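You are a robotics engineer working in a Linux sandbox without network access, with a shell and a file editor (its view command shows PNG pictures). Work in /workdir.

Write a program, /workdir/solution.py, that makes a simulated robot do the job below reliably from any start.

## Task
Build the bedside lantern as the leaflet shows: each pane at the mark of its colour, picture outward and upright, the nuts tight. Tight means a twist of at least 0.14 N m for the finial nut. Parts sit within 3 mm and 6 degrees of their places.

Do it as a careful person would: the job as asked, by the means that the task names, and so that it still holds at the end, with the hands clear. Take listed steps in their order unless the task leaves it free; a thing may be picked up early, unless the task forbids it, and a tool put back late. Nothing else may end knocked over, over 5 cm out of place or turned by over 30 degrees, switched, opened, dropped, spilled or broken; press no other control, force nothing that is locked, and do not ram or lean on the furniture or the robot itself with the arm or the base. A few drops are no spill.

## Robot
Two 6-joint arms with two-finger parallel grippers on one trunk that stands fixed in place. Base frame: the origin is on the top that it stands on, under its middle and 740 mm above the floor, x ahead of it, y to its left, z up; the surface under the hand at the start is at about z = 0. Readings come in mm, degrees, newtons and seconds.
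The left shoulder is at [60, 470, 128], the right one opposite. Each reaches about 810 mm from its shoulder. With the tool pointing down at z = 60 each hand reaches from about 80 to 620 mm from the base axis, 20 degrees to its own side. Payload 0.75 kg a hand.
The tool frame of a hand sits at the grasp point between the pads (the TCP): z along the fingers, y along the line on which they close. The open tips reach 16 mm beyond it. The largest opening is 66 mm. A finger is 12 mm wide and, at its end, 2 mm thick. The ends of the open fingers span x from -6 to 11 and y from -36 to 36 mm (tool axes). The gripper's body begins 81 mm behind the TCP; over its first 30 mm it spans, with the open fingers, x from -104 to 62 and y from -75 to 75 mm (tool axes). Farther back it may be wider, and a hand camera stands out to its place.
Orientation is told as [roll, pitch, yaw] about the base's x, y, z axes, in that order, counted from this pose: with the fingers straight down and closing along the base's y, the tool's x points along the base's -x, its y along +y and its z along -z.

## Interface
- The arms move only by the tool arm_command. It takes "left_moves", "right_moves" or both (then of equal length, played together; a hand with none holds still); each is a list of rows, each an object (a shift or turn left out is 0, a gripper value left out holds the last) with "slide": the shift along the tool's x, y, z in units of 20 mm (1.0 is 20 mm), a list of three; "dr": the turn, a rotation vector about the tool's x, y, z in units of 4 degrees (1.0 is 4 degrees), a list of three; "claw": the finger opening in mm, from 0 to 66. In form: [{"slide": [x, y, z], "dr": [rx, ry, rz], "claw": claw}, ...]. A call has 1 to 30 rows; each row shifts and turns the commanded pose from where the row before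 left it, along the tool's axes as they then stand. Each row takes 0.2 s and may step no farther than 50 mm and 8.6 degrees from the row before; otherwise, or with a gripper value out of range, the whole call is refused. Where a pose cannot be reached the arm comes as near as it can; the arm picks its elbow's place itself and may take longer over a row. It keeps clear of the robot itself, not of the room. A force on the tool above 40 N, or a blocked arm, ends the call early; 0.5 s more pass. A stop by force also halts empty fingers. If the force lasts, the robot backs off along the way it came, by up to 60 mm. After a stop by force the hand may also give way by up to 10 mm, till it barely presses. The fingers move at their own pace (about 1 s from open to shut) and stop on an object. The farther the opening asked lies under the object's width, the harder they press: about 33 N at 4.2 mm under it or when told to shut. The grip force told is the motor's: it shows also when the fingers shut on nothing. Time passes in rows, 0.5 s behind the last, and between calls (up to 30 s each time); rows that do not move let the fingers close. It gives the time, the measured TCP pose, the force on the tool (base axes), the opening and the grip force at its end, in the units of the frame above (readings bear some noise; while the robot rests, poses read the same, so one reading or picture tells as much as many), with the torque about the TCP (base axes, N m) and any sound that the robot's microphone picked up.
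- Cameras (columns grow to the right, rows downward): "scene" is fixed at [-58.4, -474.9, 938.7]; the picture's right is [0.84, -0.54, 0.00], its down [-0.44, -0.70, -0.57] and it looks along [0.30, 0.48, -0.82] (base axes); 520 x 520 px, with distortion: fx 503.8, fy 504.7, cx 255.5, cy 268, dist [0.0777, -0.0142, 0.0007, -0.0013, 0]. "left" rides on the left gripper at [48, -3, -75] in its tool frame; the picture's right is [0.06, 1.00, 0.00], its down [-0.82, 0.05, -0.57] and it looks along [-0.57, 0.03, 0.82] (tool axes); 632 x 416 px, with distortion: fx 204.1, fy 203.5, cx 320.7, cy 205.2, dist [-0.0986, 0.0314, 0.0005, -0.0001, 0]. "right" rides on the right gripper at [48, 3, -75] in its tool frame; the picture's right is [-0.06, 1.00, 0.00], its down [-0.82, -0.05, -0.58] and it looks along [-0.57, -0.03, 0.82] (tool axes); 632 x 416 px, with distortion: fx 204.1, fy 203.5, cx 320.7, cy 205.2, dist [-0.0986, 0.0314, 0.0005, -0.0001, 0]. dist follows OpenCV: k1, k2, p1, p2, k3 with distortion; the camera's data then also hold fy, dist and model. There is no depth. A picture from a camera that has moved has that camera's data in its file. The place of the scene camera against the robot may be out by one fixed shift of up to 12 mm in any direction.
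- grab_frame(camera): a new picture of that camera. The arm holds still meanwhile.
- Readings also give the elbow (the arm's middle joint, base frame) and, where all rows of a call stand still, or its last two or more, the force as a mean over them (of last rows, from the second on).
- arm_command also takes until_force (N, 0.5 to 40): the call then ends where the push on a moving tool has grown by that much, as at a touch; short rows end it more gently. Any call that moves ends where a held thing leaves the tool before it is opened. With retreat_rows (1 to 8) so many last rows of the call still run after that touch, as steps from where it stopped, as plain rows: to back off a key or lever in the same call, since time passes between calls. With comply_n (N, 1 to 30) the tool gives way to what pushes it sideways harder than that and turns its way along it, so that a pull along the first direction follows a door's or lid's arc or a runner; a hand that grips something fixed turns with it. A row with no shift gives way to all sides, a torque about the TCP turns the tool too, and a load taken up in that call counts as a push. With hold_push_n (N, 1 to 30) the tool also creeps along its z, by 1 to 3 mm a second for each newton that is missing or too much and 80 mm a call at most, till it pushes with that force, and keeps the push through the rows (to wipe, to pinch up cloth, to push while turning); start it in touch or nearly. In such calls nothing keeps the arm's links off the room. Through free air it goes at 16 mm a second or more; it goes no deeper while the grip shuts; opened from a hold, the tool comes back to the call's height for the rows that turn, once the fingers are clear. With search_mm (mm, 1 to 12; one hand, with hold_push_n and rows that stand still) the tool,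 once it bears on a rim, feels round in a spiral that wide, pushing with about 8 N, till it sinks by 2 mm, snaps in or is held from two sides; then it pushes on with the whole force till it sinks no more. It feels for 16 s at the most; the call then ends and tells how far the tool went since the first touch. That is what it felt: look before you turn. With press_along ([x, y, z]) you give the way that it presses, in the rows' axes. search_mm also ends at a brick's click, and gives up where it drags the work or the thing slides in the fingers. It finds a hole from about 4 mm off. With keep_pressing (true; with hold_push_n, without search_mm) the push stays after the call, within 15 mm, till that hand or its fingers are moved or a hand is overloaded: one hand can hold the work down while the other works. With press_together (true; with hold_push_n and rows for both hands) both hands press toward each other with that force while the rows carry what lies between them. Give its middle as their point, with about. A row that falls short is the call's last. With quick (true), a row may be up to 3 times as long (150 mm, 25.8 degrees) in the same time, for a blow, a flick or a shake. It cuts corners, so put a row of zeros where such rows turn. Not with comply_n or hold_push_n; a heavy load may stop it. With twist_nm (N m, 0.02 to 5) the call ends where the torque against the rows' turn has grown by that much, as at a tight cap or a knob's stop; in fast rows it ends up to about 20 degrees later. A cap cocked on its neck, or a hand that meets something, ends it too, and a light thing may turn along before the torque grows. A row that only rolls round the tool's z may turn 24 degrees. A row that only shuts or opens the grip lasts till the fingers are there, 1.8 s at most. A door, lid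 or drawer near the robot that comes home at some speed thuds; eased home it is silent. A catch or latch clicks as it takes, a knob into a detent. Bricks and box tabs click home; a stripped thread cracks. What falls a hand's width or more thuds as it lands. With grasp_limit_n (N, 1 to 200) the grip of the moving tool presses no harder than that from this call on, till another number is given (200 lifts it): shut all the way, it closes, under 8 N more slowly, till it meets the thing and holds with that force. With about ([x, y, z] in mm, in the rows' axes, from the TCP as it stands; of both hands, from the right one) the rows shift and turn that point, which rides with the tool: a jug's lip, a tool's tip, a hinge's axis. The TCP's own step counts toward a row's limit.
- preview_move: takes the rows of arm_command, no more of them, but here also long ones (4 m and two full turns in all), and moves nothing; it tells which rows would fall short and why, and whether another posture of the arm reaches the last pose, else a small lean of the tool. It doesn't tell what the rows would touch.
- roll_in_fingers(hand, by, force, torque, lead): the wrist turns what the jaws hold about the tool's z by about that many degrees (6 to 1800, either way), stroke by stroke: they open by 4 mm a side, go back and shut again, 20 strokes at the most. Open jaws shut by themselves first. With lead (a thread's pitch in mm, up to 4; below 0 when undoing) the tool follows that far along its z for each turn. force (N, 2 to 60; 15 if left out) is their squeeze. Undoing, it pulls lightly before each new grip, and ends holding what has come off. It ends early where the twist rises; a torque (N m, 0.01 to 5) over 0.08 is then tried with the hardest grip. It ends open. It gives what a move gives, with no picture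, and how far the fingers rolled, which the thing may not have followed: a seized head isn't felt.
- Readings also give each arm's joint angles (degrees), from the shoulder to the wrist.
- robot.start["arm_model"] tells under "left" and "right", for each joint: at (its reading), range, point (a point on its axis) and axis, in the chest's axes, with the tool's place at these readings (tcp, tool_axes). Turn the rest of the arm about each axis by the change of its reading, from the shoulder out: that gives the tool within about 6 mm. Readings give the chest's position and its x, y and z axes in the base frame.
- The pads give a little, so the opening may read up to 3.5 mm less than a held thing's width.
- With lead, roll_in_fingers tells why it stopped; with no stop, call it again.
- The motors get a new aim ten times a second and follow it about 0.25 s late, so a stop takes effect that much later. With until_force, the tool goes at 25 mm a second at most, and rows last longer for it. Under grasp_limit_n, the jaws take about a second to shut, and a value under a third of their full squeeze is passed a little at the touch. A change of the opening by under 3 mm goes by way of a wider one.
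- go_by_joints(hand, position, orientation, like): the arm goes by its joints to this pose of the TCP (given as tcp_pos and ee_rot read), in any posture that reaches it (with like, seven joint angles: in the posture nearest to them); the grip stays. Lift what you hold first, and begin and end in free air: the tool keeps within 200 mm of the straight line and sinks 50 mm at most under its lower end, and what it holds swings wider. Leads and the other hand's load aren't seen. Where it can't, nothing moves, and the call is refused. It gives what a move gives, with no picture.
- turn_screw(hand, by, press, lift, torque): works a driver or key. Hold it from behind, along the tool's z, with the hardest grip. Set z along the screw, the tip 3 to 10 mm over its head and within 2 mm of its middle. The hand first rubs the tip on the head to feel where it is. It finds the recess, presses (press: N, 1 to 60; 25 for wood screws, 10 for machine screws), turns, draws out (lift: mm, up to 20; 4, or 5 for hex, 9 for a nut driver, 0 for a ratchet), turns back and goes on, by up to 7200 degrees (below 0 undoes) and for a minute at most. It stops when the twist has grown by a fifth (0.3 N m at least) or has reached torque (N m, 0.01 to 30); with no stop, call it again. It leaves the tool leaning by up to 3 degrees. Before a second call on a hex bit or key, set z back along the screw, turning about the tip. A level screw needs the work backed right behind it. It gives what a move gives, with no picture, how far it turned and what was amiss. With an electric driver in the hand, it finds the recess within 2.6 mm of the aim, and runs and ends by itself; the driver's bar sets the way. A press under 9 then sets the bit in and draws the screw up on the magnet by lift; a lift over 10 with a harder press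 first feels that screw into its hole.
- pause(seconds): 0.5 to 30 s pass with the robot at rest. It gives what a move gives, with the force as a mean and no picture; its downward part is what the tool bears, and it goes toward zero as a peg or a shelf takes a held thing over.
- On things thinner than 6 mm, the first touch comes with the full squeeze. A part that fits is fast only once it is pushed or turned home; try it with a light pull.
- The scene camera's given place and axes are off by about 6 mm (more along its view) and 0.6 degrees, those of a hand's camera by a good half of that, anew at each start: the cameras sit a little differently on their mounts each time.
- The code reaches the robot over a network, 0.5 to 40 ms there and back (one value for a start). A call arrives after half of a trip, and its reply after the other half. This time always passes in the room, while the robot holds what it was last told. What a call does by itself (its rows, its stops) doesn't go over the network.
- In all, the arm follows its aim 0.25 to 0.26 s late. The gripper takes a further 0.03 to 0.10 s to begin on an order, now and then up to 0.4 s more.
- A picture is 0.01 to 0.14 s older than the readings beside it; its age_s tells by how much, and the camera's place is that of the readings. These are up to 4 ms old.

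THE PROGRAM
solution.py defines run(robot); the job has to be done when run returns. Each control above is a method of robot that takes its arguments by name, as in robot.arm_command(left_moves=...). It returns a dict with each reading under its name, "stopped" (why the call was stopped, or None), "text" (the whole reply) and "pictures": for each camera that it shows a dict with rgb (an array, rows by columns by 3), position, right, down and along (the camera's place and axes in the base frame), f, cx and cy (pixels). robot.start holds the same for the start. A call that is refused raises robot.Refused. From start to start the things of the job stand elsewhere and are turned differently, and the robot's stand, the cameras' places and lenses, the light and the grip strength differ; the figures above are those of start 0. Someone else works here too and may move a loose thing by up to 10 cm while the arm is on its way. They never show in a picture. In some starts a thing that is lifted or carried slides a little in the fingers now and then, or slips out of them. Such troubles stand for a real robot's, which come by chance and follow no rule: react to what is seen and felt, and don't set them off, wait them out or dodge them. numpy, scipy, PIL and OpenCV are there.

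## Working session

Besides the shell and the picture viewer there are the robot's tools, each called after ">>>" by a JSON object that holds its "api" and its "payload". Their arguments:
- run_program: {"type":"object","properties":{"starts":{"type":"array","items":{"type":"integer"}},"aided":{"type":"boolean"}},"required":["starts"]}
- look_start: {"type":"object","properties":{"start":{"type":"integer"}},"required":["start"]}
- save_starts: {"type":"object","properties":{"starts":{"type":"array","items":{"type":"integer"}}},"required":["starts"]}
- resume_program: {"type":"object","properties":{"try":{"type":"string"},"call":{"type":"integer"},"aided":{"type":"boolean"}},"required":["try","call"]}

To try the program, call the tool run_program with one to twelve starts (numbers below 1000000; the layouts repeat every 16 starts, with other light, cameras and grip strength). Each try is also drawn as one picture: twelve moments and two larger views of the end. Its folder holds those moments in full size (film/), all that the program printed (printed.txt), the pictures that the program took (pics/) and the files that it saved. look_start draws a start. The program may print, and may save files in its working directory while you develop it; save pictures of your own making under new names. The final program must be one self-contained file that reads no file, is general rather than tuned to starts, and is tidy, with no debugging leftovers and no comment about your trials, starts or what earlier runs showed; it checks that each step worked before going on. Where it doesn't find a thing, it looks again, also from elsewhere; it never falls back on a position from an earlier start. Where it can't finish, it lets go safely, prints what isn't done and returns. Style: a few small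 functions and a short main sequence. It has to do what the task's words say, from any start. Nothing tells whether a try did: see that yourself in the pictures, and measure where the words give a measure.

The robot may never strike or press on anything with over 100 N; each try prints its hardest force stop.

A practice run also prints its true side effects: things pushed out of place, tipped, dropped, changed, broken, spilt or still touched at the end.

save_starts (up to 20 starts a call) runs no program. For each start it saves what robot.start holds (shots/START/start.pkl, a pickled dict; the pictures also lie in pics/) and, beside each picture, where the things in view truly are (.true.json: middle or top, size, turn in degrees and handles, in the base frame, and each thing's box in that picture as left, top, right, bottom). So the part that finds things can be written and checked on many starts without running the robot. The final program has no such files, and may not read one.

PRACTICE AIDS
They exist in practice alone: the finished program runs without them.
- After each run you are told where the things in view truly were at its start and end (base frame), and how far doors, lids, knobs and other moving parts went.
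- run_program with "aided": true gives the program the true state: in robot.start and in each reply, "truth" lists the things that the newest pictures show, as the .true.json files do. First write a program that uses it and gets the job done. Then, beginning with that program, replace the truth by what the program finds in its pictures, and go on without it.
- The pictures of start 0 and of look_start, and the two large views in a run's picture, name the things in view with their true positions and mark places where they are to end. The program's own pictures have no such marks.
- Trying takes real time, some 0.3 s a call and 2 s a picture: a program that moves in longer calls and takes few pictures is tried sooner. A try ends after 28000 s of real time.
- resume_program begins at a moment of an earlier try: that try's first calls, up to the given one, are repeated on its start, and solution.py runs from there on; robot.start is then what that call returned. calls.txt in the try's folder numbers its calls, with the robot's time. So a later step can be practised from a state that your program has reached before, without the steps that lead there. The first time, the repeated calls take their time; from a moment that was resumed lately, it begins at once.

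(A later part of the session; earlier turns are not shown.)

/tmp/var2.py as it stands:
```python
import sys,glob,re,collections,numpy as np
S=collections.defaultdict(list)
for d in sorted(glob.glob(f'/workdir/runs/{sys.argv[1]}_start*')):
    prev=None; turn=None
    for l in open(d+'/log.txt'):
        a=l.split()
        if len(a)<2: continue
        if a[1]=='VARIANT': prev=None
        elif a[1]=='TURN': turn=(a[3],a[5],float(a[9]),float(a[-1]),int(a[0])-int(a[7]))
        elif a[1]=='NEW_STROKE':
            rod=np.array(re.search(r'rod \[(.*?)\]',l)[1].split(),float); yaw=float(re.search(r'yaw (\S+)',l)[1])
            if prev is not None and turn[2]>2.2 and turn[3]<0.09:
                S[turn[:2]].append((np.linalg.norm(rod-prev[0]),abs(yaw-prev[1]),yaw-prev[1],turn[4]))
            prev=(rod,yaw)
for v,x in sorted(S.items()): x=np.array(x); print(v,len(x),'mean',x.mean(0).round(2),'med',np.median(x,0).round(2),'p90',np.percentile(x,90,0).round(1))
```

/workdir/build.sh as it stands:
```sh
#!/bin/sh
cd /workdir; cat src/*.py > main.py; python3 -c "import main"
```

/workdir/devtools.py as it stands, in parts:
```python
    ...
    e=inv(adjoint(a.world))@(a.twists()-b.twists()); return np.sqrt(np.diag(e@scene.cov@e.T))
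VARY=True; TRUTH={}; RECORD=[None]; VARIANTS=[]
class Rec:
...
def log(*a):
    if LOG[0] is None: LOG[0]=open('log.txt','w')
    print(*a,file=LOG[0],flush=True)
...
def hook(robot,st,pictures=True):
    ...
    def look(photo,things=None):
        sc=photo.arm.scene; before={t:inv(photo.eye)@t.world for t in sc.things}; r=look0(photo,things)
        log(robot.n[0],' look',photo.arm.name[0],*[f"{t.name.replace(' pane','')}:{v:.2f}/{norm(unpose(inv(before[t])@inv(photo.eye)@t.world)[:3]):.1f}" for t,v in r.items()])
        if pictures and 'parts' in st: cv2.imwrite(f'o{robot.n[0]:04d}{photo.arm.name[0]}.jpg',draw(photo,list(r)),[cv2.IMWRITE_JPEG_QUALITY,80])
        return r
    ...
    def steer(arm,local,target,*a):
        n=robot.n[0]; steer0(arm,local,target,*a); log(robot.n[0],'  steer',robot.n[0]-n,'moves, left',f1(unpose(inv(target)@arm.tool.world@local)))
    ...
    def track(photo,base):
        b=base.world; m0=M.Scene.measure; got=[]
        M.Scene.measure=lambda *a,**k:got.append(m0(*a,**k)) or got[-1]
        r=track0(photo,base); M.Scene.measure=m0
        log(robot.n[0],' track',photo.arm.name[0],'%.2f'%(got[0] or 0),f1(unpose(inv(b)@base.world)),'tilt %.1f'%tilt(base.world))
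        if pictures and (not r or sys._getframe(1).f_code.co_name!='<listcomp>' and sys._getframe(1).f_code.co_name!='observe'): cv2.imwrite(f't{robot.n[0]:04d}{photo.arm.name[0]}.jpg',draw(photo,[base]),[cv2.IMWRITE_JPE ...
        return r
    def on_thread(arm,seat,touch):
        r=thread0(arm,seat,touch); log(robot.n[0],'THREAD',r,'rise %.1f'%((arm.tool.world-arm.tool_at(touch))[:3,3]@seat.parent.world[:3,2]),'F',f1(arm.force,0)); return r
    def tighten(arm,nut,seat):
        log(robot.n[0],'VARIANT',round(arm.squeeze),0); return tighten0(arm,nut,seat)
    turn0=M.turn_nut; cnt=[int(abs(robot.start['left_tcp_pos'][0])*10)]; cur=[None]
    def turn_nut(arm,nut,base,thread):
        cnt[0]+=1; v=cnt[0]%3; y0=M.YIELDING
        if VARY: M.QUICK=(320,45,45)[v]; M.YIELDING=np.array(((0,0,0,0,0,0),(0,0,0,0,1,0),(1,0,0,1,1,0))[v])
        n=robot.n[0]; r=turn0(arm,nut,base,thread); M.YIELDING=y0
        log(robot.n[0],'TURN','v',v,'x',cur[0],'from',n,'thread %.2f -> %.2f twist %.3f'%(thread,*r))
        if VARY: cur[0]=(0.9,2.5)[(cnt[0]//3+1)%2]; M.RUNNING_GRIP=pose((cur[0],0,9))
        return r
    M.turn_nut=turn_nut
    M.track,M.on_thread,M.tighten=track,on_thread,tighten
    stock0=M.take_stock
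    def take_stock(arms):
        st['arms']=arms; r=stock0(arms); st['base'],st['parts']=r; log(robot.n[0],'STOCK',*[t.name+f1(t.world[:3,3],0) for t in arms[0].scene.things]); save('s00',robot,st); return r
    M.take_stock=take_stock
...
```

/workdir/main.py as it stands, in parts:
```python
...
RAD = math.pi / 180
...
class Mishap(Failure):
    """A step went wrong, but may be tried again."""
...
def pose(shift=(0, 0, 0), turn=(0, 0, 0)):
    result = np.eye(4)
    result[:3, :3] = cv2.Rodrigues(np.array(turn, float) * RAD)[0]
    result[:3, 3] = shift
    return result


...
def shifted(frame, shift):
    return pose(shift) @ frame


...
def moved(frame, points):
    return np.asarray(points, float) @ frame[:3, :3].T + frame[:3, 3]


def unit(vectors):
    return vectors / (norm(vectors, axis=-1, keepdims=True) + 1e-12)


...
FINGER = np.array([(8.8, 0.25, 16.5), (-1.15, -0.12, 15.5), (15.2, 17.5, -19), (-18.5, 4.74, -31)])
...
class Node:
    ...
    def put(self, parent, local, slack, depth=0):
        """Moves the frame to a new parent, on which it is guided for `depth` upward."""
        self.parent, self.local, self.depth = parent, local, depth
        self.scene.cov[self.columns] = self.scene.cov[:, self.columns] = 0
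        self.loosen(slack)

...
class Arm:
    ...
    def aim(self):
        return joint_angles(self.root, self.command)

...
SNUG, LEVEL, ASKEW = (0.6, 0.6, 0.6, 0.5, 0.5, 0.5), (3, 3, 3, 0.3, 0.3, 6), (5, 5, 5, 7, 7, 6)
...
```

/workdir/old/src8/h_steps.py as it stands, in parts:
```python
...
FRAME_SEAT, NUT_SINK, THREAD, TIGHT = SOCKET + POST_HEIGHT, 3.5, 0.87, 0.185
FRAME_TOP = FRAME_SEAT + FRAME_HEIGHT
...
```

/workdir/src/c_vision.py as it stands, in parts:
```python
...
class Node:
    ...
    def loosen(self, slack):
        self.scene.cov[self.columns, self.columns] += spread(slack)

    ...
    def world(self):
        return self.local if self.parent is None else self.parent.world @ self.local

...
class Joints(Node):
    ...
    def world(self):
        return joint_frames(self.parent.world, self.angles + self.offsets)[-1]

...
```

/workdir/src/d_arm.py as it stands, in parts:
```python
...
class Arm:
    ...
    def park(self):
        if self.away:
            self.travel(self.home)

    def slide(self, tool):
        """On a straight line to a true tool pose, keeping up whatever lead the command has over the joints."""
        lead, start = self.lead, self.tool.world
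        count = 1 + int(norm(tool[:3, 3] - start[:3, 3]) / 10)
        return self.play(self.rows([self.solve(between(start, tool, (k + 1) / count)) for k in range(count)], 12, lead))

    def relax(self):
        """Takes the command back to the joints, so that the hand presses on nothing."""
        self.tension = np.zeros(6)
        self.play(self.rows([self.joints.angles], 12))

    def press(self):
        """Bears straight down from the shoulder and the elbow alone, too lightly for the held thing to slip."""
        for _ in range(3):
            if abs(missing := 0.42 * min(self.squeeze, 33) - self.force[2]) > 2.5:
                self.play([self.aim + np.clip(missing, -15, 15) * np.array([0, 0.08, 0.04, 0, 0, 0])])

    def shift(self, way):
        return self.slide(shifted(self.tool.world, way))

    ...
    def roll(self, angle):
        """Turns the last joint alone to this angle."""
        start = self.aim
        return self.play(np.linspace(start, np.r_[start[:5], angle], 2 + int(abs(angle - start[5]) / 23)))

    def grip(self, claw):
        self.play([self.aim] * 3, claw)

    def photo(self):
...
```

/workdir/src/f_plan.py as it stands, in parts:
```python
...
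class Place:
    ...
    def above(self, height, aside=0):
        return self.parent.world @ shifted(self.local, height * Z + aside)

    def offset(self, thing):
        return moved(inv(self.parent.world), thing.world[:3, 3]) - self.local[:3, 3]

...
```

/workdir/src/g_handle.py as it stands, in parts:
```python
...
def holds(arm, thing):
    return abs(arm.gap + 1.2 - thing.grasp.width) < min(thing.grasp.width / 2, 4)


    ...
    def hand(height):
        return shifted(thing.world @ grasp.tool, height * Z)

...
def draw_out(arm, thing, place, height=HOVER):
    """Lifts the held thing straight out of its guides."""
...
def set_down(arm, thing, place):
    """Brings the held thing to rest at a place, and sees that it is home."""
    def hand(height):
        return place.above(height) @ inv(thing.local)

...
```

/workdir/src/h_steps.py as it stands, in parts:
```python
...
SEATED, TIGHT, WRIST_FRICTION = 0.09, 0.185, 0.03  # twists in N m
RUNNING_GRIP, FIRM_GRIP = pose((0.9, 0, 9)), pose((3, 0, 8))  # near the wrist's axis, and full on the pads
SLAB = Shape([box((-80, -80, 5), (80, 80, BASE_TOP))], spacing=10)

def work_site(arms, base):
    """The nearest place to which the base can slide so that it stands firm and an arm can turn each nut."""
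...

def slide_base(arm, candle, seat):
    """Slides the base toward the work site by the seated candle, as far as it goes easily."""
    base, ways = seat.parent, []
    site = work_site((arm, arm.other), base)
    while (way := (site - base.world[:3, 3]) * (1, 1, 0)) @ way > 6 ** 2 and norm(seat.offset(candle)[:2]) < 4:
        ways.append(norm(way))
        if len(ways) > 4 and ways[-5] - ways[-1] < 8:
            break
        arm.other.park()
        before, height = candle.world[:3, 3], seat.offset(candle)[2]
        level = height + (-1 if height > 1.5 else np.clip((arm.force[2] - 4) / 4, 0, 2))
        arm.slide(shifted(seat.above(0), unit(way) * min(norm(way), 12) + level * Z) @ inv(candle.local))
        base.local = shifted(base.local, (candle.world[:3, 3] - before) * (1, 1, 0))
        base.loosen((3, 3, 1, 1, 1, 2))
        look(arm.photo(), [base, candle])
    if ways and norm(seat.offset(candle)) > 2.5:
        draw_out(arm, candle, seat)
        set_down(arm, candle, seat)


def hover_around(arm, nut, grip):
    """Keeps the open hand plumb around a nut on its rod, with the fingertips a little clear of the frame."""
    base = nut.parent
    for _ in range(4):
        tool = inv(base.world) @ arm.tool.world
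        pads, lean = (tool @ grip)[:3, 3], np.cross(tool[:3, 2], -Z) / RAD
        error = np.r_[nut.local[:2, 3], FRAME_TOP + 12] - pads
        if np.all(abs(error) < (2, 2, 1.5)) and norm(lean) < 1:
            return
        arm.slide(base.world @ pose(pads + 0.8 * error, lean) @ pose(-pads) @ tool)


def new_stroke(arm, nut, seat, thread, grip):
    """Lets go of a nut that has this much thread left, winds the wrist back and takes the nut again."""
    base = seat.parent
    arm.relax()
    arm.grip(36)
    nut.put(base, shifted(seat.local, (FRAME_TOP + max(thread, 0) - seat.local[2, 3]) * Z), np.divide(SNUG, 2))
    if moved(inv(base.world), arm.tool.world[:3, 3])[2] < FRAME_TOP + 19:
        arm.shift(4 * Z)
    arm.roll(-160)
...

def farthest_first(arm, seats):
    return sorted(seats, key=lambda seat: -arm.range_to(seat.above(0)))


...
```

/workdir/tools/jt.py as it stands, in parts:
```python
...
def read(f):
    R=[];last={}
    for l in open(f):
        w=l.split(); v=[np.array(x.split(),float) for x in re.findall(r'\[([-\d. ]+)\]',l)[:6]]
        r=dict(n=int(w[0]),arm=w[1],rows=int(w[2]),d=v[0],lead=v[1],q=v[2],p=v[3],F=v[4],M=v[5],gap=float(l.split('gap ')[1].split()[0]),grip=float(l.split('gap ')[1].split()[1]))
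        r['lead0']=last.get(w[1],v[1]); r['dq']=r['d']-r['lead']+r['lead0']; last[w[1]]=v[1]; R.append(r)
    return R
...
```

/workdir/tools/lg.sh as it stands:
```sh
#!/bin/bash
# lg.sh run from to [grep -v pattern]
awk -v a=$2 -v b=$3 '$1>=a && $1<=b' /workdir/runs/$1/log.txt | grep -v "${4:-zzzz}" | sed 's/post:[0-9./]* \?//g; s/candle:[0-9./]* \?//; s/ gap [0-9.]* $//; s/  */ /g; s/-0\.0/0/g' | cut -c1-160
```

```bash
cd /workdir; python3 - <<'E'
s=open('src/h_steps.py').read()
a=s.index('def slide_base'); b=s.index('def farthest_first')
new='''def slide_base(arm, candle, seat):
    """Slides the base toward the work site by the seated candle, as far as it goes easily."""
    base, ways = seat.parent, []
    site = work_site((arm, arm.other), base)
    arm.relax()
    while (way := (site - base.world[:3, 3]) * (1, 1, 0)) @ way > 6 ** 2 and norm(seat.offset(candle)[:2]) < 4:
        ways.append(norm(way))
        if norm((arm.command - arm.reading)[:2, 3]) > 36 or (len(ways) > 4 and ways[-5] - ways[-1] < 8):
            break
        arm.other.park()
        before, height = candle.world[:3, 3], seat.offset(candle)[2]
        level = height + np.clip((arm.force[2] - 3) / 4, -0.7 * (height > 1.5), 2)
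        arm.slide(shifted(seat.above(0), unit(way) * min(norm(way), 12) + level * Z) @ inv(candle.local))
        base.local = shifted(base.local, (candle.world[:3, 3] - before) * (1, 1, 0))
        base.loosen((3, 3, 1, 1, 1, 2))
        track(photo := arm.photo(), base)
        look(photo, [candle])
    if ways and norm(seat.offset(candle)) > 2.5:
        draw_out(arm, candle, seat)
        set_down(arm, candle, seat)


def tip_height(arm, base):
    """How far the fingertips are over the top frame."""
    return moved(inv(base.world), arm.tool.world[:3, 3])[2] - FINGER[0, 2] - FRAME_TOP


def hover_around(arm, nut, grip, height):
    """Keeps the open hand plumb around a nut on its rod, with the fingertips this high over the frame."""
    base = nut.parent
    for _ in range(4):
        tool = inv(base.world) @ arm.tool.world
        pads, lean = (tool @ grip)[:3, 3], np.cross(tool[:3, 2], -Z) / RAD
        error = np.r_[(nut.local[:3, 3] - pads)[:2], height - tip_height(arm, base)]
        if np.all(abs(error) < (2, 2, 1.3)) and norm(lean) < 1:
            return
        arm.slide(base.world @ pose(pads + 0.8 * error, lean) @ pose(-pads) @ tool)


def new_stroke(arm, nut, seat, grip, lift):
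    """Lets go of a nut on its rod, winds the wrist back and takes the nut again, by a lift higher than usual."""
    base = seat.parent
    arm.relax()
    arm.grip(36)
    leave_on_rod(nut, seat)
    if tip_height(arm, base) < 2.5:
        arm.shift(4 * Z)
    arm.roll(-160)
    base.loosen((2, 2, 0.1, 0.1, 0.1, 1.5))
    if not any(track(hand.photo(), base) for hand in (arm, arm.other)):
        raise Mishap("the base is not where it was")
    hover_around(arm, nut, grip, 4.8 + 0.4 * (nut.local[2, 3] - FRAME_TOP) + lift)
    pads = arm.tool.world @ grip
    arm.steer(grip, shifted(pads, nut.world[:3, 3] - pads[:3, 3]), 0.6)
    arm.grip(0)
    if not holds(arm, nut):
        raise Mishap("the nut is not between the fingers")


def leave_on_rod(nut, seat):
    height = FRAME_TOP + max(SCREW_WAY - nut.screwed, 0)
    nut.put(seat.parent, shifted(seat.local, (height - seat.local[2, 3]) * Z), np.divide(SNUG, 2))


def turn_nut(arm, nut, base):
    """One stroke of the last joint, in a single move while much thread is left. Gives the twist reached."""
    twists, narrowest = [0, 0, 0], arm.gap
    while arm.aim[5] < 159:
        step = min(320 if nut.screwed < SCREW_WAY - 1.5 else 5 if max(twists[-6:]) > SEATED else 15, 160 - arm.aim[5])
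        turned = arm.roll(arm.aim[5] + step)
        nut.screwed += turned * step / 360 * THREAD
        if not (turned and tip_height(arm, base) > 1.2 and holds(arm, nut)):
            break
        twists.append(arm.twist - WRIST_FRICTION)
        narrowest = min(narrowest, arm.gap)
        slipping = arm.gap > narrowest + 0.5  # the nut's corners force the fingers apart
        if np.mean(twists[-3:]) > (SEATED if slipping else TIGHT):
            break
    return np.convolve(twists, np.ones(3) / 3).max()


def tighten(arm, nut, seat):
    """Turns the nut down in strokes, bearing on it so that it does not draw the lantern's corner up."""
    base, needed, lift = seat.parent, TIGHT, 0
    arm.relax()
    for _ in range(16):
        arm.press()
        twist, down = turn_nut(arm, nut, base), nut.screwed > SCREW_WAY - 0.6
        if twist > SEATED and not (down and tip_height(arm, base) > 2.6):  # it may come from a fingertip on the frame
            lift = min(lift + 0.8, 2.4)
        elif twist > needed:
            return leave_on_rod(nut, seat)
        elif twist > SEATED:  # weak fingers slip a little earlier, but still over the twist that is asked for
            needed = max(needed - 0.012, 0.15)
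        new_stroke(arm, nut, seat, FIRM_GRIP if down and twist > SEATED else RUNNING_GRIP, lift)
    raise Mishap("a nut turns without getting tight")


'''
s=s[:a]+new+s[b:]
s=s.replace('''RUNNING_GRIP, FIRM_GRIP = pose((0.9, 0, 9)), pose((3, 0, 8))  # near the wrist's axis, and full on the pads
''','''SCREW_WAY = 5.2  # how far a nut goes down its thread
RUNNING_GRIP, FIRM_GRIP = pose((0.9, 0, 9)), pose((3, 0, 9))  # near the wrist's axis, and full on the pads
''')
open('src/h_steps.py','w').write(s)
s=open('devtools.py').read()
a=s.index("    turn0=M.turn_nut"); b=s.index("    M.turn_nut=turn_nut")
s=s[:a]+'''    turn0=M.turn_nut
    def turn_nut(arm,nut,base):
        n=robot.n[0]; t=5.2-nut.screwed; r=turn0(arm,nut,base)
        log(robot.n[0],'TURN','v',0,'x','%.1f'%tip_height(arm,base),'from',n,'thread %.2f -> %.2f twist %.3f'%(t,5.2-nut.screwed,r))
        return r
'''+s[b:]
s=s.replace("def on_thread(arm,seat,touch):\n        r=thread0(arm,seat,touch)","def on_thread(arm,nut,seat,touch):\n        r=thread0(arm,nut,seat,touch)").replace("VARY=True; ","")
open('devtools.py','w').write(s)
E
./build.sh; python3 /tmp/var2.py 050 | tail -20; tools/lg.sh 050_start97 1400 2100 | grep -v "look\|steer\|along" | cut -c1-190 | head -120
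```

```text
('0', '0.9') 18 mean [1.42 0.54 0.02 1.06] med [0.48 0.2  0.   1.  ] p90 [2.5 1.2 0.4 1. ]
('0', '2.5') 14 mean [ 0.79  0.39 -0.23  1.  ] med [ 0.32  0.3  -0.05  1.  ] p90 [2.4 0.8 0.3 1. ]
('1', '0.9') 18 mean [0.66 0.4  0.07 7.89] med [0.43 0.2  0.1  8.  ] p90 [1.3 1.3 0.6 8. ]
('1', '2.5') 18 mean [ 0.96  0.65 -0.45  7.89] med [ 0.67  0.3  -0.2   8.  ] p90 [2.  1.3 0.3 8. ]
('2', '0.9') 16 mean [0.58 0.34 0.11 8.  ] med [0.5 0.2 0.1 8. ] p90 [1.2 0.8 0.6 8. ]
('2', '2.5') 13 mean [ 1.37  0.88 -0.55  8.  ] med [ 0.54  0.4  -0.1   8.  ] p90 [2.4 3.  0.4 8. ]
1414 TURN v 2 x 0.9 from 1392 thread 0.30 -> -0.48 twist 0.027
1419 track l 0.83 [-0.2 0.0 0.0 0 0 -0.1] tilt 0.2
1421 NEW_STROKE l t 1522.4 gap 18.6 [212.1 120.3 173.9] ecc [0.6 -0.1 7.5] lean [-0.3 -0.2] rod [212.3 119.7] yaw -5.3 [-55.0 -55.0 146.0 0.0 0.0 105.0] true[20
1442 TURN v 0 x 0.9 from 1422 thread -0.48 -> -1.20 twist 0.020
1447 track l 0.83 [-0.3 0.5 0 0.0 0 -0.4] tilt 0.2
1450 NEW_STROKE l t 1552.6 gap 19.0 [210.9 123.2 174.0] ecc [2.6 -0.3 7.6] lean [0 -0.1] rod [211.6 120.6] yaw -5.7 [-55.0 -55.0 146.0 0.0 0.0 105.0] true[208 1
1457 TURN v 1 x 2.5 from 1451 thread -1.20 -> -1.42 twist 0.063
1458 STOPPED left stopped in row 1 (left hand): the held thing left the tool; the commanded pose is now the measured one
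1462 track l 0.64 [-16.1 -14.9 0.1 -0.1 0 1.8] tilt 0.3
1473 MISHAP in new_stroke the nut is not between the fingers
1473 MISHAP in tighten the nut is not between the fingers
1477 RELEASE l t 1582.1 gap 36.0 [186.5 109.5 219.0] [-55.0 -55.0 146.0 0.0 0.0 105.0] true[192 102 167]y175.0t0 d[-4 -4 0]
1477 BACK_OFF l t 1582.1 gap 36.0 [186.5 109.5 219.0] [-55.0 -55.0 146.0 0.0 0.0 105.0] true[192 102 167]y175.0t0 d[-4 -4 0]
1478 go_by_joints left None clock 1582.8
1484 INSPECT base False [254.5 156.2 8.4] tilt 0 true[215 149 85]y-95.0t1 d[-39 -8 -0]
1536 INSPECT base True [219.4 152.3 7.3] tilt 1 true[215 149 85]y-95.0t1 d[-3 -3 1]
1542 track l 0.86 [0.0 0.0 0 -0.1 0 -0.1] tilt 1.1
1542 track l 0.88 [0.1 -0.1 0.0 0 0 0.0] tilt 1.1
1542 track l 0.86 [0.1 -0.2 -0.1 0 0 -0.1] tilt 1.2
1542 INSPECT nut True [157.3 102.1 152.6] tilt 0 true[154 99 165]y170.0t1 d[-3 -3 0]
1542 PLAN nut [157 102 153] left lean 0 effort [0, 34] to [158 102 157] last 0.6 s
1551 TAKE_HOLD l t 1694.0 gap 18.9 [156.8 102.1 172.0] [-0.3 0.0 -0.4 0.0 0.1 0.0] true[154 99 165]y170.0t1 d[-3 -3 -1]
1551 VARIANT 20 0
1562 TURN v 2 x 2.5 from 1553 thread 1.54 -> 1.33 twist 0.223
1562 TIGHTEN l t 1704.3 gap 17.1 [156.2 109.0 171.1] [-55.0 -55.0 146.0 0.0 0.0 90.0] true[154 99 165]y170.0t1 d[-3 -3 1]
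1566 RELEASE l t 1709.1 gap 35.1 [156.2 108.9 217.8] [-55.0 -55.0 146.0 0.0 0.0 90.0] true[154 99 165]y170.0t1 d[-3 -3 1]
1566 DONE nut t 1709.1 cpu 125 base [219.6 152.1 7.4 -0.2 -1.2 -4.4]
1572 INSPECT nut True [412.0 -111.3 8.0] tilt 0 true[407 -117 21]y10.0t0 d[-5 -6 1]
1572 PLAN nut [412 -111 8] right lean 0 effort [0, 0] to [240 -40 10] STOP 5.1 s
1586 TAKE_HOLD r t 1741.2 gap 19.0 [412.0 -110.6 27.9] [0.4 0.0 0.4 0.0 -0.1 0.0] true[407 -117 21]y10.0t0 d[-5 -6 0]
1591 CHECK_HOLD r t 1744.6 gap 19.0 [411.0 -106.4 62.6] [0.1 0.1 0.4 0.3 0.4 0] true[406 -112 56]y11.0t0 d[-5 -6 0]
1596 CHECK_HOLD r t 1747.0 gap 19.0 [239.0 -36.6 58.0] [0 0.1 0.6 0.3 0.7 0.0] true[235 -40 52]y10.0t1 d[-4 -4 1]
1596 INSERT nut r aside [0.0 0.0 0.0]
1609 CHECK_HOLD r t 1753.4 gap 19.0 [241.1 -37.1 27.2] [-0.2 0.1 0.7 0.3 0.8 0] true[237 -41 21]y11.0t2 d[-4 -4 1]
1609 INSERTED nut depth 0 at [1.3 3.3 -2.0] [1.1 -0.1 0.5] true[237 -41 21]y11.0t2 d[-4 -4 1]
1609 SET_DOWN r t 1753.4 gap 19.0 [241.1 -37.1 27.2] [-0.2 0.1 0.7 0.3 0.8 0] true[237 -41 21]y11.0t2 d[-4 -4 1]
1613 RELEASE r t 1759.6 gap 36.0 [238.8 -32.3 74.3] [240.0 -40.0 10.0 0.0 0.0 0.0] true[237 -41 21]y11.0t2 d[-3 -1 -1]
1619 INSPECT nut True [240.0 -31.8 7.9] tilt 0 true[236 -36 21]y11.0t0 d[-4 -4 1]
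1619 PLAN nut [240 -32 8] left lean 0 effort [0, 33] to [276 204 160] last 1.0 s
1628 TAKE_HOLD l t 1784.2 gap 18.9 [239.0 -31.3 27.4] [-0.8 0.0 -0.8 0.0 -0.3 0.0] true[236 -36 21]y11.0t0 d[-4 -5 -1]
1632 CHECK_HOLD l t 1786.7 gap 18.9 [239.9 -31.5 57.7] [0.7 0.1 -2.2 0.3 -0.2 0.0] true[236 -36 51]y11.0t0 d[-3 -4 -2]
1634 WATCH r t 1795.9 gap 66.0 [365.4 53.2 277.1] [0.6 0.0 16.3 -0.1 179.8 0.5] true[264 89 167]y-104.0t1 d[-12 -115 -42]
1636 track l 0.82 [-0.2 -0.4 0.0 -0.1 0.1 0.2] tilt 1.1
1636 track r 0.90 [-0.4 -0.2 -0.4 0.0 0.0 -0.1] tilt 1.1
1646 track l 0.84 [0.3 0 0 0 -0.1 0.1] tilt 1.2
1646 track r 0.91 [-0.1 0 0 0.0 0.0 -0.1] tilt 1.2
1648 CHECK_HOLD l t 1803.9 gap 18.9 [254.5 202.5 202.3] [0.8 0.2 -2.1 0.6 -0.6 0.0] true[252 198 197]y125.0t1 d[-3 -4 -1]
1648 INSERT nut l aside [0.0 0.0 0.0]
1653 track l 0.82 [-0.5 0.1 0 0.1 0.1 -0.1] tilt 1.1
1653 track r 0.90 [0.1 0 0 0 0 0.0] tilt 1.1
1669 track l 0.77 [0.4 0.8 0.0 0.0 0.0 0.3] tilt 1.0
1669 track r 0.92 [-0.1 -0.1 0.0 -0.1 0.0 0.1] tilt 1.0
1671 CHECK_HOLD l t 1823.5 gap 18.6 [275.1 204.8 176.6] [0.6 0.3 -2.2 0.8 -0.4 0.0] true[273 200 172]y128.0t1 d[-2 -4 -0]
1671 INSERTED nut depth 3.3 at [-0.1 -0.2 1.6] [0.0 -1.4 -0.6] true[273 200 172]y128.0t1 d[-2 -4 -0]
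1672 THREAD True rise 4.3 F [-3 5 10]
1672 SET_DOWN l t 1824.7 gap 18.6 [275.4 203.8 176.5] [0.6 0.3 -2.2 0.8 -0.4 0.0] true[273 200 172]y128.0t1 d[-2 -3 -0]
1672 VARIANT 21 0
1678 TURN v 0 x 2.5 from 1676 thread 5.20 -> 4.42 twist 0.010
1682 track l 0.77 [0 -0.1 0.0 0.1 0 0.0] tilt 1.1
1685 NEW_STROKE l t 1841.8 gap 18.5 [274.4 205.3 174.7] ecc [1.1 0 4.1] lean [-0.3 -0.3] rod [275.1 204.3] yaw -3.9 [55.0 55.0 150.4 0.0 0.0 120.0] true[272 200
1695 TURN v 1 x 0.9 from 1687 thread 4.42 -> 3.65 twist 0.033
1699 track l 0.80 [0.0 0.3 0.0 0.0 0 0.3] tilt 1.1
1703 NEW_STROKE l t 1863.1 gap 18.6 [274.5 205.8 176.1] ecc [0.8 0.2 6.3] lean [-0.2 0.3] rod [274.9 204.9] yaw -3.6 [55.0 55.0 149.6 0.0 0.0 120.0] true[272 20
1713 TURN v 2 x 0.9 from 1705 thread 3.65 -> 2.88 twist 0.020
1717 track l 0.80 [0.5 0.7 0 0.0 0.0 0.4] tilt 1.1
1718 NEW_STROKE l t 1881.4 gap 17.9 [274.8 205.5 175.0] ecc [-0.4 -0.1 5.9] lean [-0.3 0.0] rod [275.1 205.9] yaw -3.1 [55.0 55.0 148.9 0.0 0.0 120.0] true[273 
1721 TURN v 0 x 0.9 from 1720 thread 2.88 -> 2.10 twist 0.000
1725 track l 0.78 [0.2 0 0.0 0.0 0.0 0] tilt 1.0
1728 NEW_STROKE l t 1896.2 gap 18.6 [274.0 208.1 175.1] ecc [2.6 -0.1 6.7] lean [-1.5 0.1] rod [275.4 205.8] yaw -3.2 [55.0 55.0 148.1 0.0 0.0 120.0] true[273 2
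1740 TURN v 1 x 2.5 from 1730 thread 2.10 -> 1.33 twist 0.037
1745 track l 0.76 [0.6 1.7 0 0.0 0.0 -0.2] tilt 1.0
1748 NEW_STROKE l t 1919.2 gap 18.7 [275.1 209.1 173.9] ecc [2.1 -0.1 6.3] lean [0.2 0.1] rod [276.3 207.1] yaw -3.4 [55.0 55.0 147.3 0.0 0.0 120.0] true[274 20
1772 TURN v 2 x 2.5 from 1750 thread 1.33 -> 0.56 twist 0.003
1777 track l 0.79 [0.3 0.2 0 0 0.0 0.2] tilt 1.0
1781 NEW_STROKE l t 1953.4 gap 18.7 [274.9 210.1 173.6] ecc [2.7 -0.1 6.8] lean [-0.3 -0.1] rod [276.4 207.6] yaw -3.1 [55.0 55.0 146.6 0.0 0.0 120.0] true[274 
1803 TURN v 0 x 2.5 from 1782 thread 0.56 -> -0.13 twist 0.140
1808 track l 0.72 [1.2 8.2 0.0 -0.2 0.0 3.3] tilt 1.0
1813 NEW_STROKE l t 1986.3 gap 18.9 [273.3 222.0 172.6] ecc [2.6 -0.3 6.7] lean [0.5 -0.1] rod [275.0 219.5] yaw 0.2 [55.0 55.0 146.0 0.0 0.0 120.0] true[272 21
1819 TURN v 1 x 0.9 from 1815 thread -0.13 -> -0.20 twist 0.207
1819 TIGHTEN l t 1991.7 gap 17.9 [274.2 223.0 171.7] [55.0 55.0 146.0 0.0 0.0 120.0] true[272 216 167]y124.0t1 d[-3 -4 1]
1823 RELEASE l t 1996.4 gap 35.9 [274.0 225.0 219.4] [55.0 55.0 146.0 0.0 0.0 120.0] true[272 216 167]y124.0t1 d[-3 -4 1]
1823 DONE nut t 1996.4 cpu 138 base [222.6 163.3 7.5 -0.4 -1.0 0.2]
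1829 INSPECT nut True [536.9 -38.9 13.5] tilt 115 true[542 -50 8]y-76.0t116 d[-5 -6 -0]
1829 PLAN nut [537 -39 13] right lean -116.0 effort [46, 5] to [288 -120 24] STOP 77.3 s
1839 TAKE_HOLD r t 2052.6 gap 18.1 [542.1 -45.6 26.8] [-3.1 0.0 3.2 0.0 0.0 0.0] true[542 -50 8]y-76.0t116 d[-7 -9 -3]
1844 CHECK_HOLD r t 2055.8 gap 18.1 [541.4 -42.4 60.4] [-2.0 -0.1 5.6 0.1 0.0 0.2] true[544 -43 43]y-46.0t114 d[-4 -7 1]
1850 CHECK_HOLD r t 2063.3 gap 18.1 [277.8 -105.5 69.2] [-1.9 -0.2 5.2 0.2 -0.2 0.4] true[270 -118 51]y162.0t115 d[-5 -4 -0]
1850 INSERT nut r aside [0.0 0.0 0.0]
1864 CHECK_HOLD r t 2070.9 gap 18.1 [281.1 -108.7 35.7] [-1.7 0.0 5.2 0.1 -0.1 0.3] true[274 -121 17]y163.0t115 d[-4 -4 -1]
1864 INSERTED nut depth 0 at [0.9 2.9 -0.7] [0.4 0.0 -0.7] true[274 -121 17]y163.0t115 d[-4 -4 -1]
1864 SET_DOWN r t 2070.9 gap 18.1 [281.1 -108.7 35.7] [-1.7 0.0 5.2 0.1 -0.1 0.3] true[274 -121 17]y163.0t115 d[-4 -4 -1]
1868 RELEASE r t 2076.8 gap 35.2 [281.0 -105.6 72.2] [288.1 -120.0 23.9 135.8 -36.4 -84.9] true[274 -121 17]y163.0t115 d[-3 -1 -2]
1874 INSPECT nut True [289.7 -112.7 22.9] tilt 116 true[274 -117 17]y159.0t116 d[-5 -4 -1]
1874 PLAN nut [290 -113 23] left lean 70.0 effort [39, 3] to [162 164 153] STOP 80.9 s
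1888 TAKE_HOLD l t 2136.4 gap 19.1 [275.6 -109.6 28.7] [0.2 0.0 -0.6 0.0 0.2 0.0] true[274 -117 17]y159.0t116 d[-5 -4 0]
1893 CHECK_HOLD l t 2140.1 gap 19.0 [276.0 -109.2 64.7] [0.2 0.1 -0.7 0.0 0.3 0.0] true[274 -117 53]y160.0t116 d[-5 -5 0]
1897 track l 0.94 [2.1 -0.2 -0.4 0.1 -0.1 -0.7] tilt 1.1
1897 track r 0.85 [0.1 0.7 0.0 0.0 0 -0.3] tilt 1.2
1899 CHECK_HOLD l t 2148.2 gap 19.0 [148.4 166.6 197.5] [0.5 0.1 -0.7 -0.1 -0.2 -0.2] true[158 162 201]y174.0t1 d[-3 -5 1]
1899 INSERT nut l aside [0.0 0.0 0.0]
1904 track l 0.96 [-0.2 0.0 0 0 0.0 0] tilt 1.1
1904 track r 0.86 [0.0 0.2 0 0.0 0.0 -0.1] tilt 1.1
1910 track l 0.95 [0.3 -0.3 0 0.0 0 0.0] tilt 1.1
1910 track r 0.85 [0 0.2 0 0 0 0] tilt 1.1
1912 CHECK_HOLD l t 2154.8 gap 19.1 [150.7 167.3 160.9] [1.0 0.0 -1.7 -0.1 0.4 0.3] true[160 162 165]y172.0t1 d[-3 -5 0]
1912 INSERTED nut depth 0 at [-0.9 0.2 -0.2] [0.3 0.7 -0.7] true[160 162 165]y172.0t1 d[-3 -5 0]
1912 SET_DOWN l t 2154.8 gap 19.1 [150.7 167.3 160.9] [1.0 0.0 -1.7 -0.1 0.4 0.3] true[160 162 165]y172.0t1 d[-3 -5 0]
1916 RELEASE l t 2160.2 gap 35.1 [151.2 166.9 207.1] [-58.0 0.0 147.0 0.0 0.0 180.0] true[160 162 165]y172.0t1 d[-4 -5 0]
1916 PLAN nut [164 167 153] left lean 0 effort [0, 32] to [168 222 156] last 0.4 s
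1925 TAKE_HOLD l t 2171.1 gap 19.0 [162.8 167.7 170.2] [0.3 0.0 -1.2 0.0 0.2 0.0] true[160 162 165]y172.0t1 d[-3 -6 0]
1929 CHECK_HOLD l t 2173.2 gap 19.0 [162.5 168.0 201.4] [1.2 0.3 -1.2 1.0 0.0 0.0] true[160 163 195]y172.0t1 d[-4 -5 -1]
1932 WATCH r t 2185.3 gap 66.0 [257.1 73.6 273.0] [1.2 0 17.3 0.0 -180.0 -1.5] true[160 163 195]y172.0t1 d[-9 -60 -11]
1934 track l 0.82 [0.2 -1.1 0 0 0 0.1] tilt 1.3
1934 track r 0.95 [0.4 -0.3 0.1 0 -0.1 0.1] tilt 1.4
1947 track l 0.86 [0.0 -0.1 0.0 0 0 -0.1] tilt 1.4
1947 track r 0.93 [0.0 -0.1 0.0 0 0 0.0] tilt 1.4
1949 CHECK_HOLD l t 2195.6 gap 18.7 [189.5 216.1 206.5] [0.5 0.3 -1.1 1.0 0.3 0.0] true[187 211 202]y69.0t1 d[-2 -4 1]
1949 INSERT nut l aside [0.0 0.0 0.0]
1954 track l 0.82 [0.0 0.1 0.0 0 0 0.1] tilt 1.4
1954 track r 0.95 [0 -0.1 0 0.0 0.0 0] tilt 1.4
```

```bash
cd /workdir; export OMP_NUM_THREADS=1; (timeout 500 python3 tools/dry.py 0 5 2>&1 | tail -20) & (timeout 500 python3 tools/dry.py 3 6 2>&1 | tail -20); wait
```

```text
0 cand:r-0/13 site[273 27][0 0] post:l-30/105 post:l-20/8 post:l-20/10 post:l-0/11 yell:l-20/158 gree:l+20/70 red:l-10/0 blue:l-0/24 fram:r-0/4 nut:r-0/48 nut:r-20/0>[216 39 156](5s) nut:l-0/36 nut:r-0/32 nut:r-20/0>[216 39 156](4s) nut:l-0/27 roof:r-15/12 NOWAYlphotos_of[276 202 270][298 77 291]26/-45 | The lantern is built.  932 calls 1253s cpu 29s
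5 cand:l-0/20 site[227 26][-48 -24] post:l-30/82 post:l-20/7 post:l-0/23 post:l+20/27 yell:l-10/23>[178 27 31] yell:r-10/39 gree:l-10/33 red:l-10/0 blue:l-0/10 fram:r-0/0 nut:r-0/47 nut:r-0/26 nut:r-20/0>[175 27 156] nut:l-0/26 nut:r-20/0>[175 27 156] nut:l-0/26 roof:r-15/3 NOWAYlphotos_of[236 202 270][262 75 291]27/-44 | The lantern is built.  974 calls 1313s cpu 28s
3 cand:l+20/0>[120 -40 1](4s) NOWAYrphotos_of[135 -345 280][111 -49 138]80/-51 cand:l-0/13 site[245 8][-80 8] post:l-0/6>[190 62 27] post:r-20/32 post:l-20/20 post:l-20/0 post:l-0/6 yell:l-10/28>[190 7 31] yell:r-10/19 gree:l+10/57 red:l-10/6 blue:l-0/17 fram:r-0/0 nut:r-0/35 nut:r-0/12>[187 7 156](4s) nut:l-0/32 nut:r-0/26 nut:r-0/12>[187 7 156](4s) nut:l-0/31 roof:r-15/0 NOWAYlphotos_of[160 160 270][274 55 291]26/-42 | The lantern is built.  1042 calls 1389s cpu 35s
6 cand:r-40/5>[120 200 1](4s) NOWAYlphotos_of[135 345 280][130 208 138]48/-42 cand:l-0/0 site[264 8][0 0] post:l-20/20>[197 -31 27] post:r-20/0 post:l-20/16 post:l-20/11 post:l-0/7 gree:l-10/21>[211 22 31] gree:r-10/42 blue:l+20/98 yell:l-10/4 red:l-10/15 fram:r-0/0 nut:r-20/0>[208 23 156](3s) nut:l-0/49 nut:r-0/30 nut:r-0/26 nut:r-20/0>[208 23 156](4s) nut:l-0/28 roof:r-15/6 NOWAYlphotos_of[267 183 270][291 57 291]25/-45 | The lantern is built.  1044 calls 1407s cpu 35s
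```

```bash
cd /workdir; mkdir -p old/src12; cp src/*.py old/src12/; cat solution.py
```

```text
import sys; sys.path.insert(0,"/workdir")
from devtools import full as run
```

>>> {"api": "run_program", "payload": {"starts": [129,130,133,141], "aided": true}}

```text
start 129: the program ran to its end; ended at 1479 s after 1828 calls; force stops 0; side effects: none; picture: runs/051_start129/film.png
truly, at the start (base frame, mm): lantern base middle [325.0, 200.0, 86.0], turned -90.0 degrees; battery candle middle [315.0, -246.0, 29.0], turned 33.0 degrees; corner post middle [225.0, 340.0, 69.0], turned -90.0 degrees; corner post middle [225.0, 406.0, 69.0], turned -90.0 degrees; corner post middle [225.0, 472.0, 69.0], turned -90.0 degrees; corner post middle [225.0, 538.0, 69.0], turned -90.0 degrees; lantern pane middle [443.0, 505.0, 67.0], turned -90.0 degrees; lantern pane middle [323.0, 370.0, 67.0], turned -90.0 degrees; lantern pane middle [323.0, 505.0, 67.0], turned -90.0 degrees; lantern pane middle [443.0, 370.0, 67.0], turned -90.0 degrees; top frame middle [410.0, -5.0, 25.0], turned -90.0 degrees; lantern roof middle [103.0, 168.0, 22.0], turned -52.0 degrees; finial nut middle [301.0, 30.0, 21.0], turned 74.0 degrees; finial nut middle [353.0, -135.0, 21.0], turned 90.0 degrees; finial nut middle [408.0, -117.0, 21.0], turned 10.0 degrees; finial nut middle [542.0, -50.0, 8.0], turned -76.0 degrees
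truly, at the end (base frame, mm): lantern base middle [269.0, 139.0, 86.0], turned -90.0 degrees; battery candle middle [269.0, 139.0, 56.0], turned 119.0 degrees; corner post middle [50.0, 306.0, 11.0], turned -79.0 degrees; corner post middle [225.0, 405.0, 69.0], turned -90.0 degrees; corner post middle [225.0, 471.0, 69.0], turned -90.0 degrees; corner post middle [225.0, 537.0, 69.0], turned -90.0 degrees; lantern pane middle [442.0, 504.0, 66.0], turned -90.0 degrees; lantern pane middle [322.0, 369.0, 66.0], turned -90.0 degrees; lantern pane middle [322.0, 504.0, 66.0], turned -90.0 degrees; lantern pane middle [442.0, 369.0, 66.0], turned -90.0 degrees; top frame middle [412.0, -12.0, 25.0], turned -87.0 degrees; lantern roof middle [103.0, 168.0, 22.0], turned -52.0 degrees; finial nut middle [301.0, 29.0, 21.0], turned 74.0 degrees; finial nut middle [353.0, -136.0, 21.0], turned 90.0 degrees; finial nut middle [408.0, -118.0, 21.0], turned 10.0 degrees; finial nut middle [542.0, -50.0, 8.0], turned -76.0 degrees
Trying again: the candle is not where it was.
Trying again: the post does not go in.
Trying again: the left arm was stopped on its way.
Stopped: no arm can bring the post to its place. Not done: posts, panes, top frame, nuts, roof.

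start 130: the program ran to its end; ended at 1846 s after 1662 calls; force stops 0; side effects: none; picture: runs/051_start130/film.png
truly, at the start (base frame, mm): lantern base middle [261.0, 15.0, 86.0], turned -180.0 degrees; battery candle middle [130.0, -212.0, 19.0], turned -87.0 degrees; corner post middle [225.0, 190.0, 69.0], turned -90.0 degrees; corner post middle [225.0, 256.0, 69.0], turned -90.0 degrees; corner post middle [225.0, 322.0, 69.0], turned -90.0 degrees; corner post middle [225.0, 388.0, 69.0], turned -90.0 degrees; lantern pane middle [443.0, 355.0, 67.0], turned -90.0 degrees; lantern pane middle [325.0, 220.0, 67.0], turned -90.0 degrees; lantern pane middle [323.0, 355.0, 67.0], turned -90.0 degrees; lantern pane middle [443.0, 220.0, 67.0], turned -90.0 degrees; top frame middle [410.0, -155.0, 25.0], turned -90.0 degrees; lantern roof middle [399.0, -357.0, 28.0], turned -93.0 degrees; finial nut middle [229.0, -255.0, 21.0], turned -77.0 degrees; finial nut middle [297.0, -249.0, 21.0], turned -168.0 degrees; finial nut middle [411.0, -285.0, 21.0], turned 90.0 degrees; finial nut middle [469.0, -285.0, 21.0], turned 90.0 degrees
truly, at the end (base frame, mm): lantern base middle [265.0, 17.0, 86.0], turned -179.0 degrees; corner post middle [321.0, -37.0, 87.0], turned -178.0 degrees; corner post middle [211.0, -39.0, 87.0], turned -179.0 degrees; corner post middle [209.0, 72.0, 87.0], turned 90.0 degrees; lantern pane middle [210.0, 16.0, 89.0], turned -89.0 degrees; lantern pane middle [266.0, -38.0, 89.0], turned 1.0 degrees; top frame middle [266.0, 17.0, 151.0], turned -179.0 degrees; lantern roof middle [266.0, 17.0, 170.0], turned 1.0 degrees; finial nut middle [321.0, -37.0, 167.0], turned 116.0 degrees; finial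 nut middle [319.0, 73.0, 167.0], turned 26.0 degrees; finial nut middle [211.0, -39.0, 167.0], turned -75.0 degrees; finial nut middle [209.0, 71.0, 167.0], turned 145.0 degrees; orange t-shirt middle [410.0, 574.0, 22.0], its own corners (two of the hem, then the upper outer ends) [[386.0, 624.0, 3.0], [416.0, 569.0, 2.0], [348.0, 541.0, 1.0], [525.0, 617.0, 2.0]], the middle of its top edge [445.0, 528.0, 2.0], 22% lying open
The lantern is built.

start 133: the program ran to its end; ended at 1890 s after 1698 calls; force stops 0; side effects: none; picture: runs/051_start133/film.png
truly, at the start (base frame, mm): lantern base middle [275.0, 50.0, 86.0], turned -90.0 degrees; battery candle middle [407.0, 43.0, 38.0], turned 132.0 degrees; corner post middle [175.0, 190.0, 69.0], turned -90.0 degrees; corner post middle [175.0, 256.0, 69.0], turned -90.0 degrees; corner post middle [175.0, 322.0, 69.0], turned -90.0 degrees; corner post middle [175.0, 388.0, 69.0], turned -90.0 degrees; lantern pane middle [393.0, 355.0, 67.0], turned -90.0 degrees; lantern pane middle [273.0, 220.0, 67.0], turned -90.0 degrees; lantern pane middle [273.0, 355.0, 67.0], turned -90.0 degrees; lantern pane middle [393.0, 220.0, 67.0], turned -90.0 degrees; top frame middle [360.0, -155.0, 25.0], turned -90.0 degrees; lantern roof middle [137.0, -148.0, 31.0], turned 48.0 degrees; finial nut middle [240.0, -331.0, 21.0], turned -67.0 degrees; finial nut middle [261.0, -212.0, 21.0], turned 178.0 degrees; finial nut middle [426.0, -276.0, 21.0], turned -156.0 degrees; finial nut middle [489.0, -186.0, 12.0], turned 91.0 degrees
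truly, at the end (base frame, mm): lantern base middle [209.0, 25.0, 86.0], turned -93.0 degrees; corner post middle [261.0, -33.0, 87.0], turned 177.0 degrees; corner post middle [152.0, -28.0, 87.0], turned 177.0 degrees; corner post middle [157.0, 83.0, 87.0], turned 87.0 degrees; lantern pane middle [154.0, 28.0, 89.0], turned -93.0 degrees; lantern pane middle [206.0, -30.0, 89.0], turned -3.0 degrees; top frame middle [209.0, 25.0, 151.0], turned 177.0 degrees; lantern roof middle [210.0, 26.0, 170.0], turned 87.0 degrees; finial nut middle [261.0, -33.0, 167.0], turned 105.0 degrees; finial nut middle [267.0, 77.0, 167.0], turned -161.0 degrees; finial nut middle [151.0, -28.0, 167.0], turned 32.0 degrees; finial nut middle [157.0, 82.0, 167.0], turned -111.0 degrees; orange t-shirt middle [360.0, 573.0, 22.0], its own corners (two of the hem, then the upper outer ends) [[336.0, 624.0, 3.0], [366.0, 569.0, 2.0], [298.0, 541.0, 1.0], [475.0, 617.0, 2.0]], the middle of its top edge [395.0, 528.0, 2.0], 22% lying open; lantern project board middle [294.0, 50.0, 11.0], turned -90.0 degrees
The lantern is built.

start 141: the program ran to its end; ended at 2270 s after 2001 calls; force stops 0; side effects: none; picture: runs/051_start141/film.png
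truly, at the start (base frame, mm): lantern base middle [173.0, -7.0, 84.0], turned 69.0 degrees; battery candle middle [411.0, -52.0, 38.0], turned -98.0 degrees; corner post middle [225.0, 140.0, 69.0], turned -90.0 degrees; corner post middle [225.0, 206.0, 69.0], turned -90.0 degrees; corner post middle [225.0, 272.0, 69.0], turned -90.0 degrees; corner post middle [225.0, 338.0, 69.0], turned -90.0 degrees; lantern pane middle [443.0, 305.0, 67.0], turned -90.0 degrees; lantern pane middle [325.0, 170.0, 67.0], turned -90.0 degrees; lantern pane middle [323.0, 305.0, 67.0], turned -90.0 degrees; lantern pane middle [443.0, 170.0, 67.0], turned -90.0 degrees; top frame middle [410.0, -205.0, 25.0], turned -90.0 degrees; lantern roof middle [271.0, -422.0, 27.0], turned -94.0 degrees; finial nut middle [295.0, -288.0, 21.0], turned 106.0 degrees; finial nut middle [379.0, -365.0, 21.0], turned -84.0 degrees; finial nut middle [542.0, -278.0, 8.0], turned -36.0 degrees; finial nut middle [596.0, -282.0, 12.0], turned 84.0 degrees
truly, at the end (base frame, mm): lantern base middle [170.0, -2.0, 84.0], turned 65.0 degrees; corner post middle [97.0, -29.0, 79.0], turned 155.0 degrees; corner post middle [243.0, 25.0, 90.0], turned 155.0 degrees; lantern pane middle [219.0, -25.0, 90.0], turned 65.0 degrees; lantern pane middle [146.0, -52.0, 85.0], turned -25.0 degrees; top frame middle [165.0, -1.0, 149.0], turned 155.0 degrees; lantern roof middle [164.0, -1.0, 168.0], turned -115.0 degrees; finial nut middle [190.0, -75.0, 167.0], turned -97.0 degrees; finial nut middle [91.0, -28.0, 159.0], turned 86.0 degrees; finial nut middle [237.0, 24.0, 170.0], turned -93.0 degrees; finial nut middle [138.0, 71.0, 163.0], turned -16.0 degrees; orange t-shirt middle [410.0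, 523.0, 22.0], its own corners (two of the hem, then the upper outer ends) [[387.0, 573.0, 3.0], [416.0, 519.0, 2.0], [348.0, 491.0, 1.0], [525.0, 567.0, 2.0]], the middle of its top edge [445.0, 478.0, 2.0], 22% lying open; teal shorts middle [164.0, 705.0, 18.0], its own corners (two of the hem, then the upper outer ends) [[108.0, 714.0, 1.0], [205.0, 721.0, 1.0], [278.0, 713.0, 2.0], [208.0, 679.0, 1.0]], the middle of its top edge [282.0, 652.0, 6.0], 41% lying open
Trying again: a nut turns without getting tight.
Trying again: the nut is not between the fingers.
Trying again: the roof is not where it was.
The lantern is built.
```

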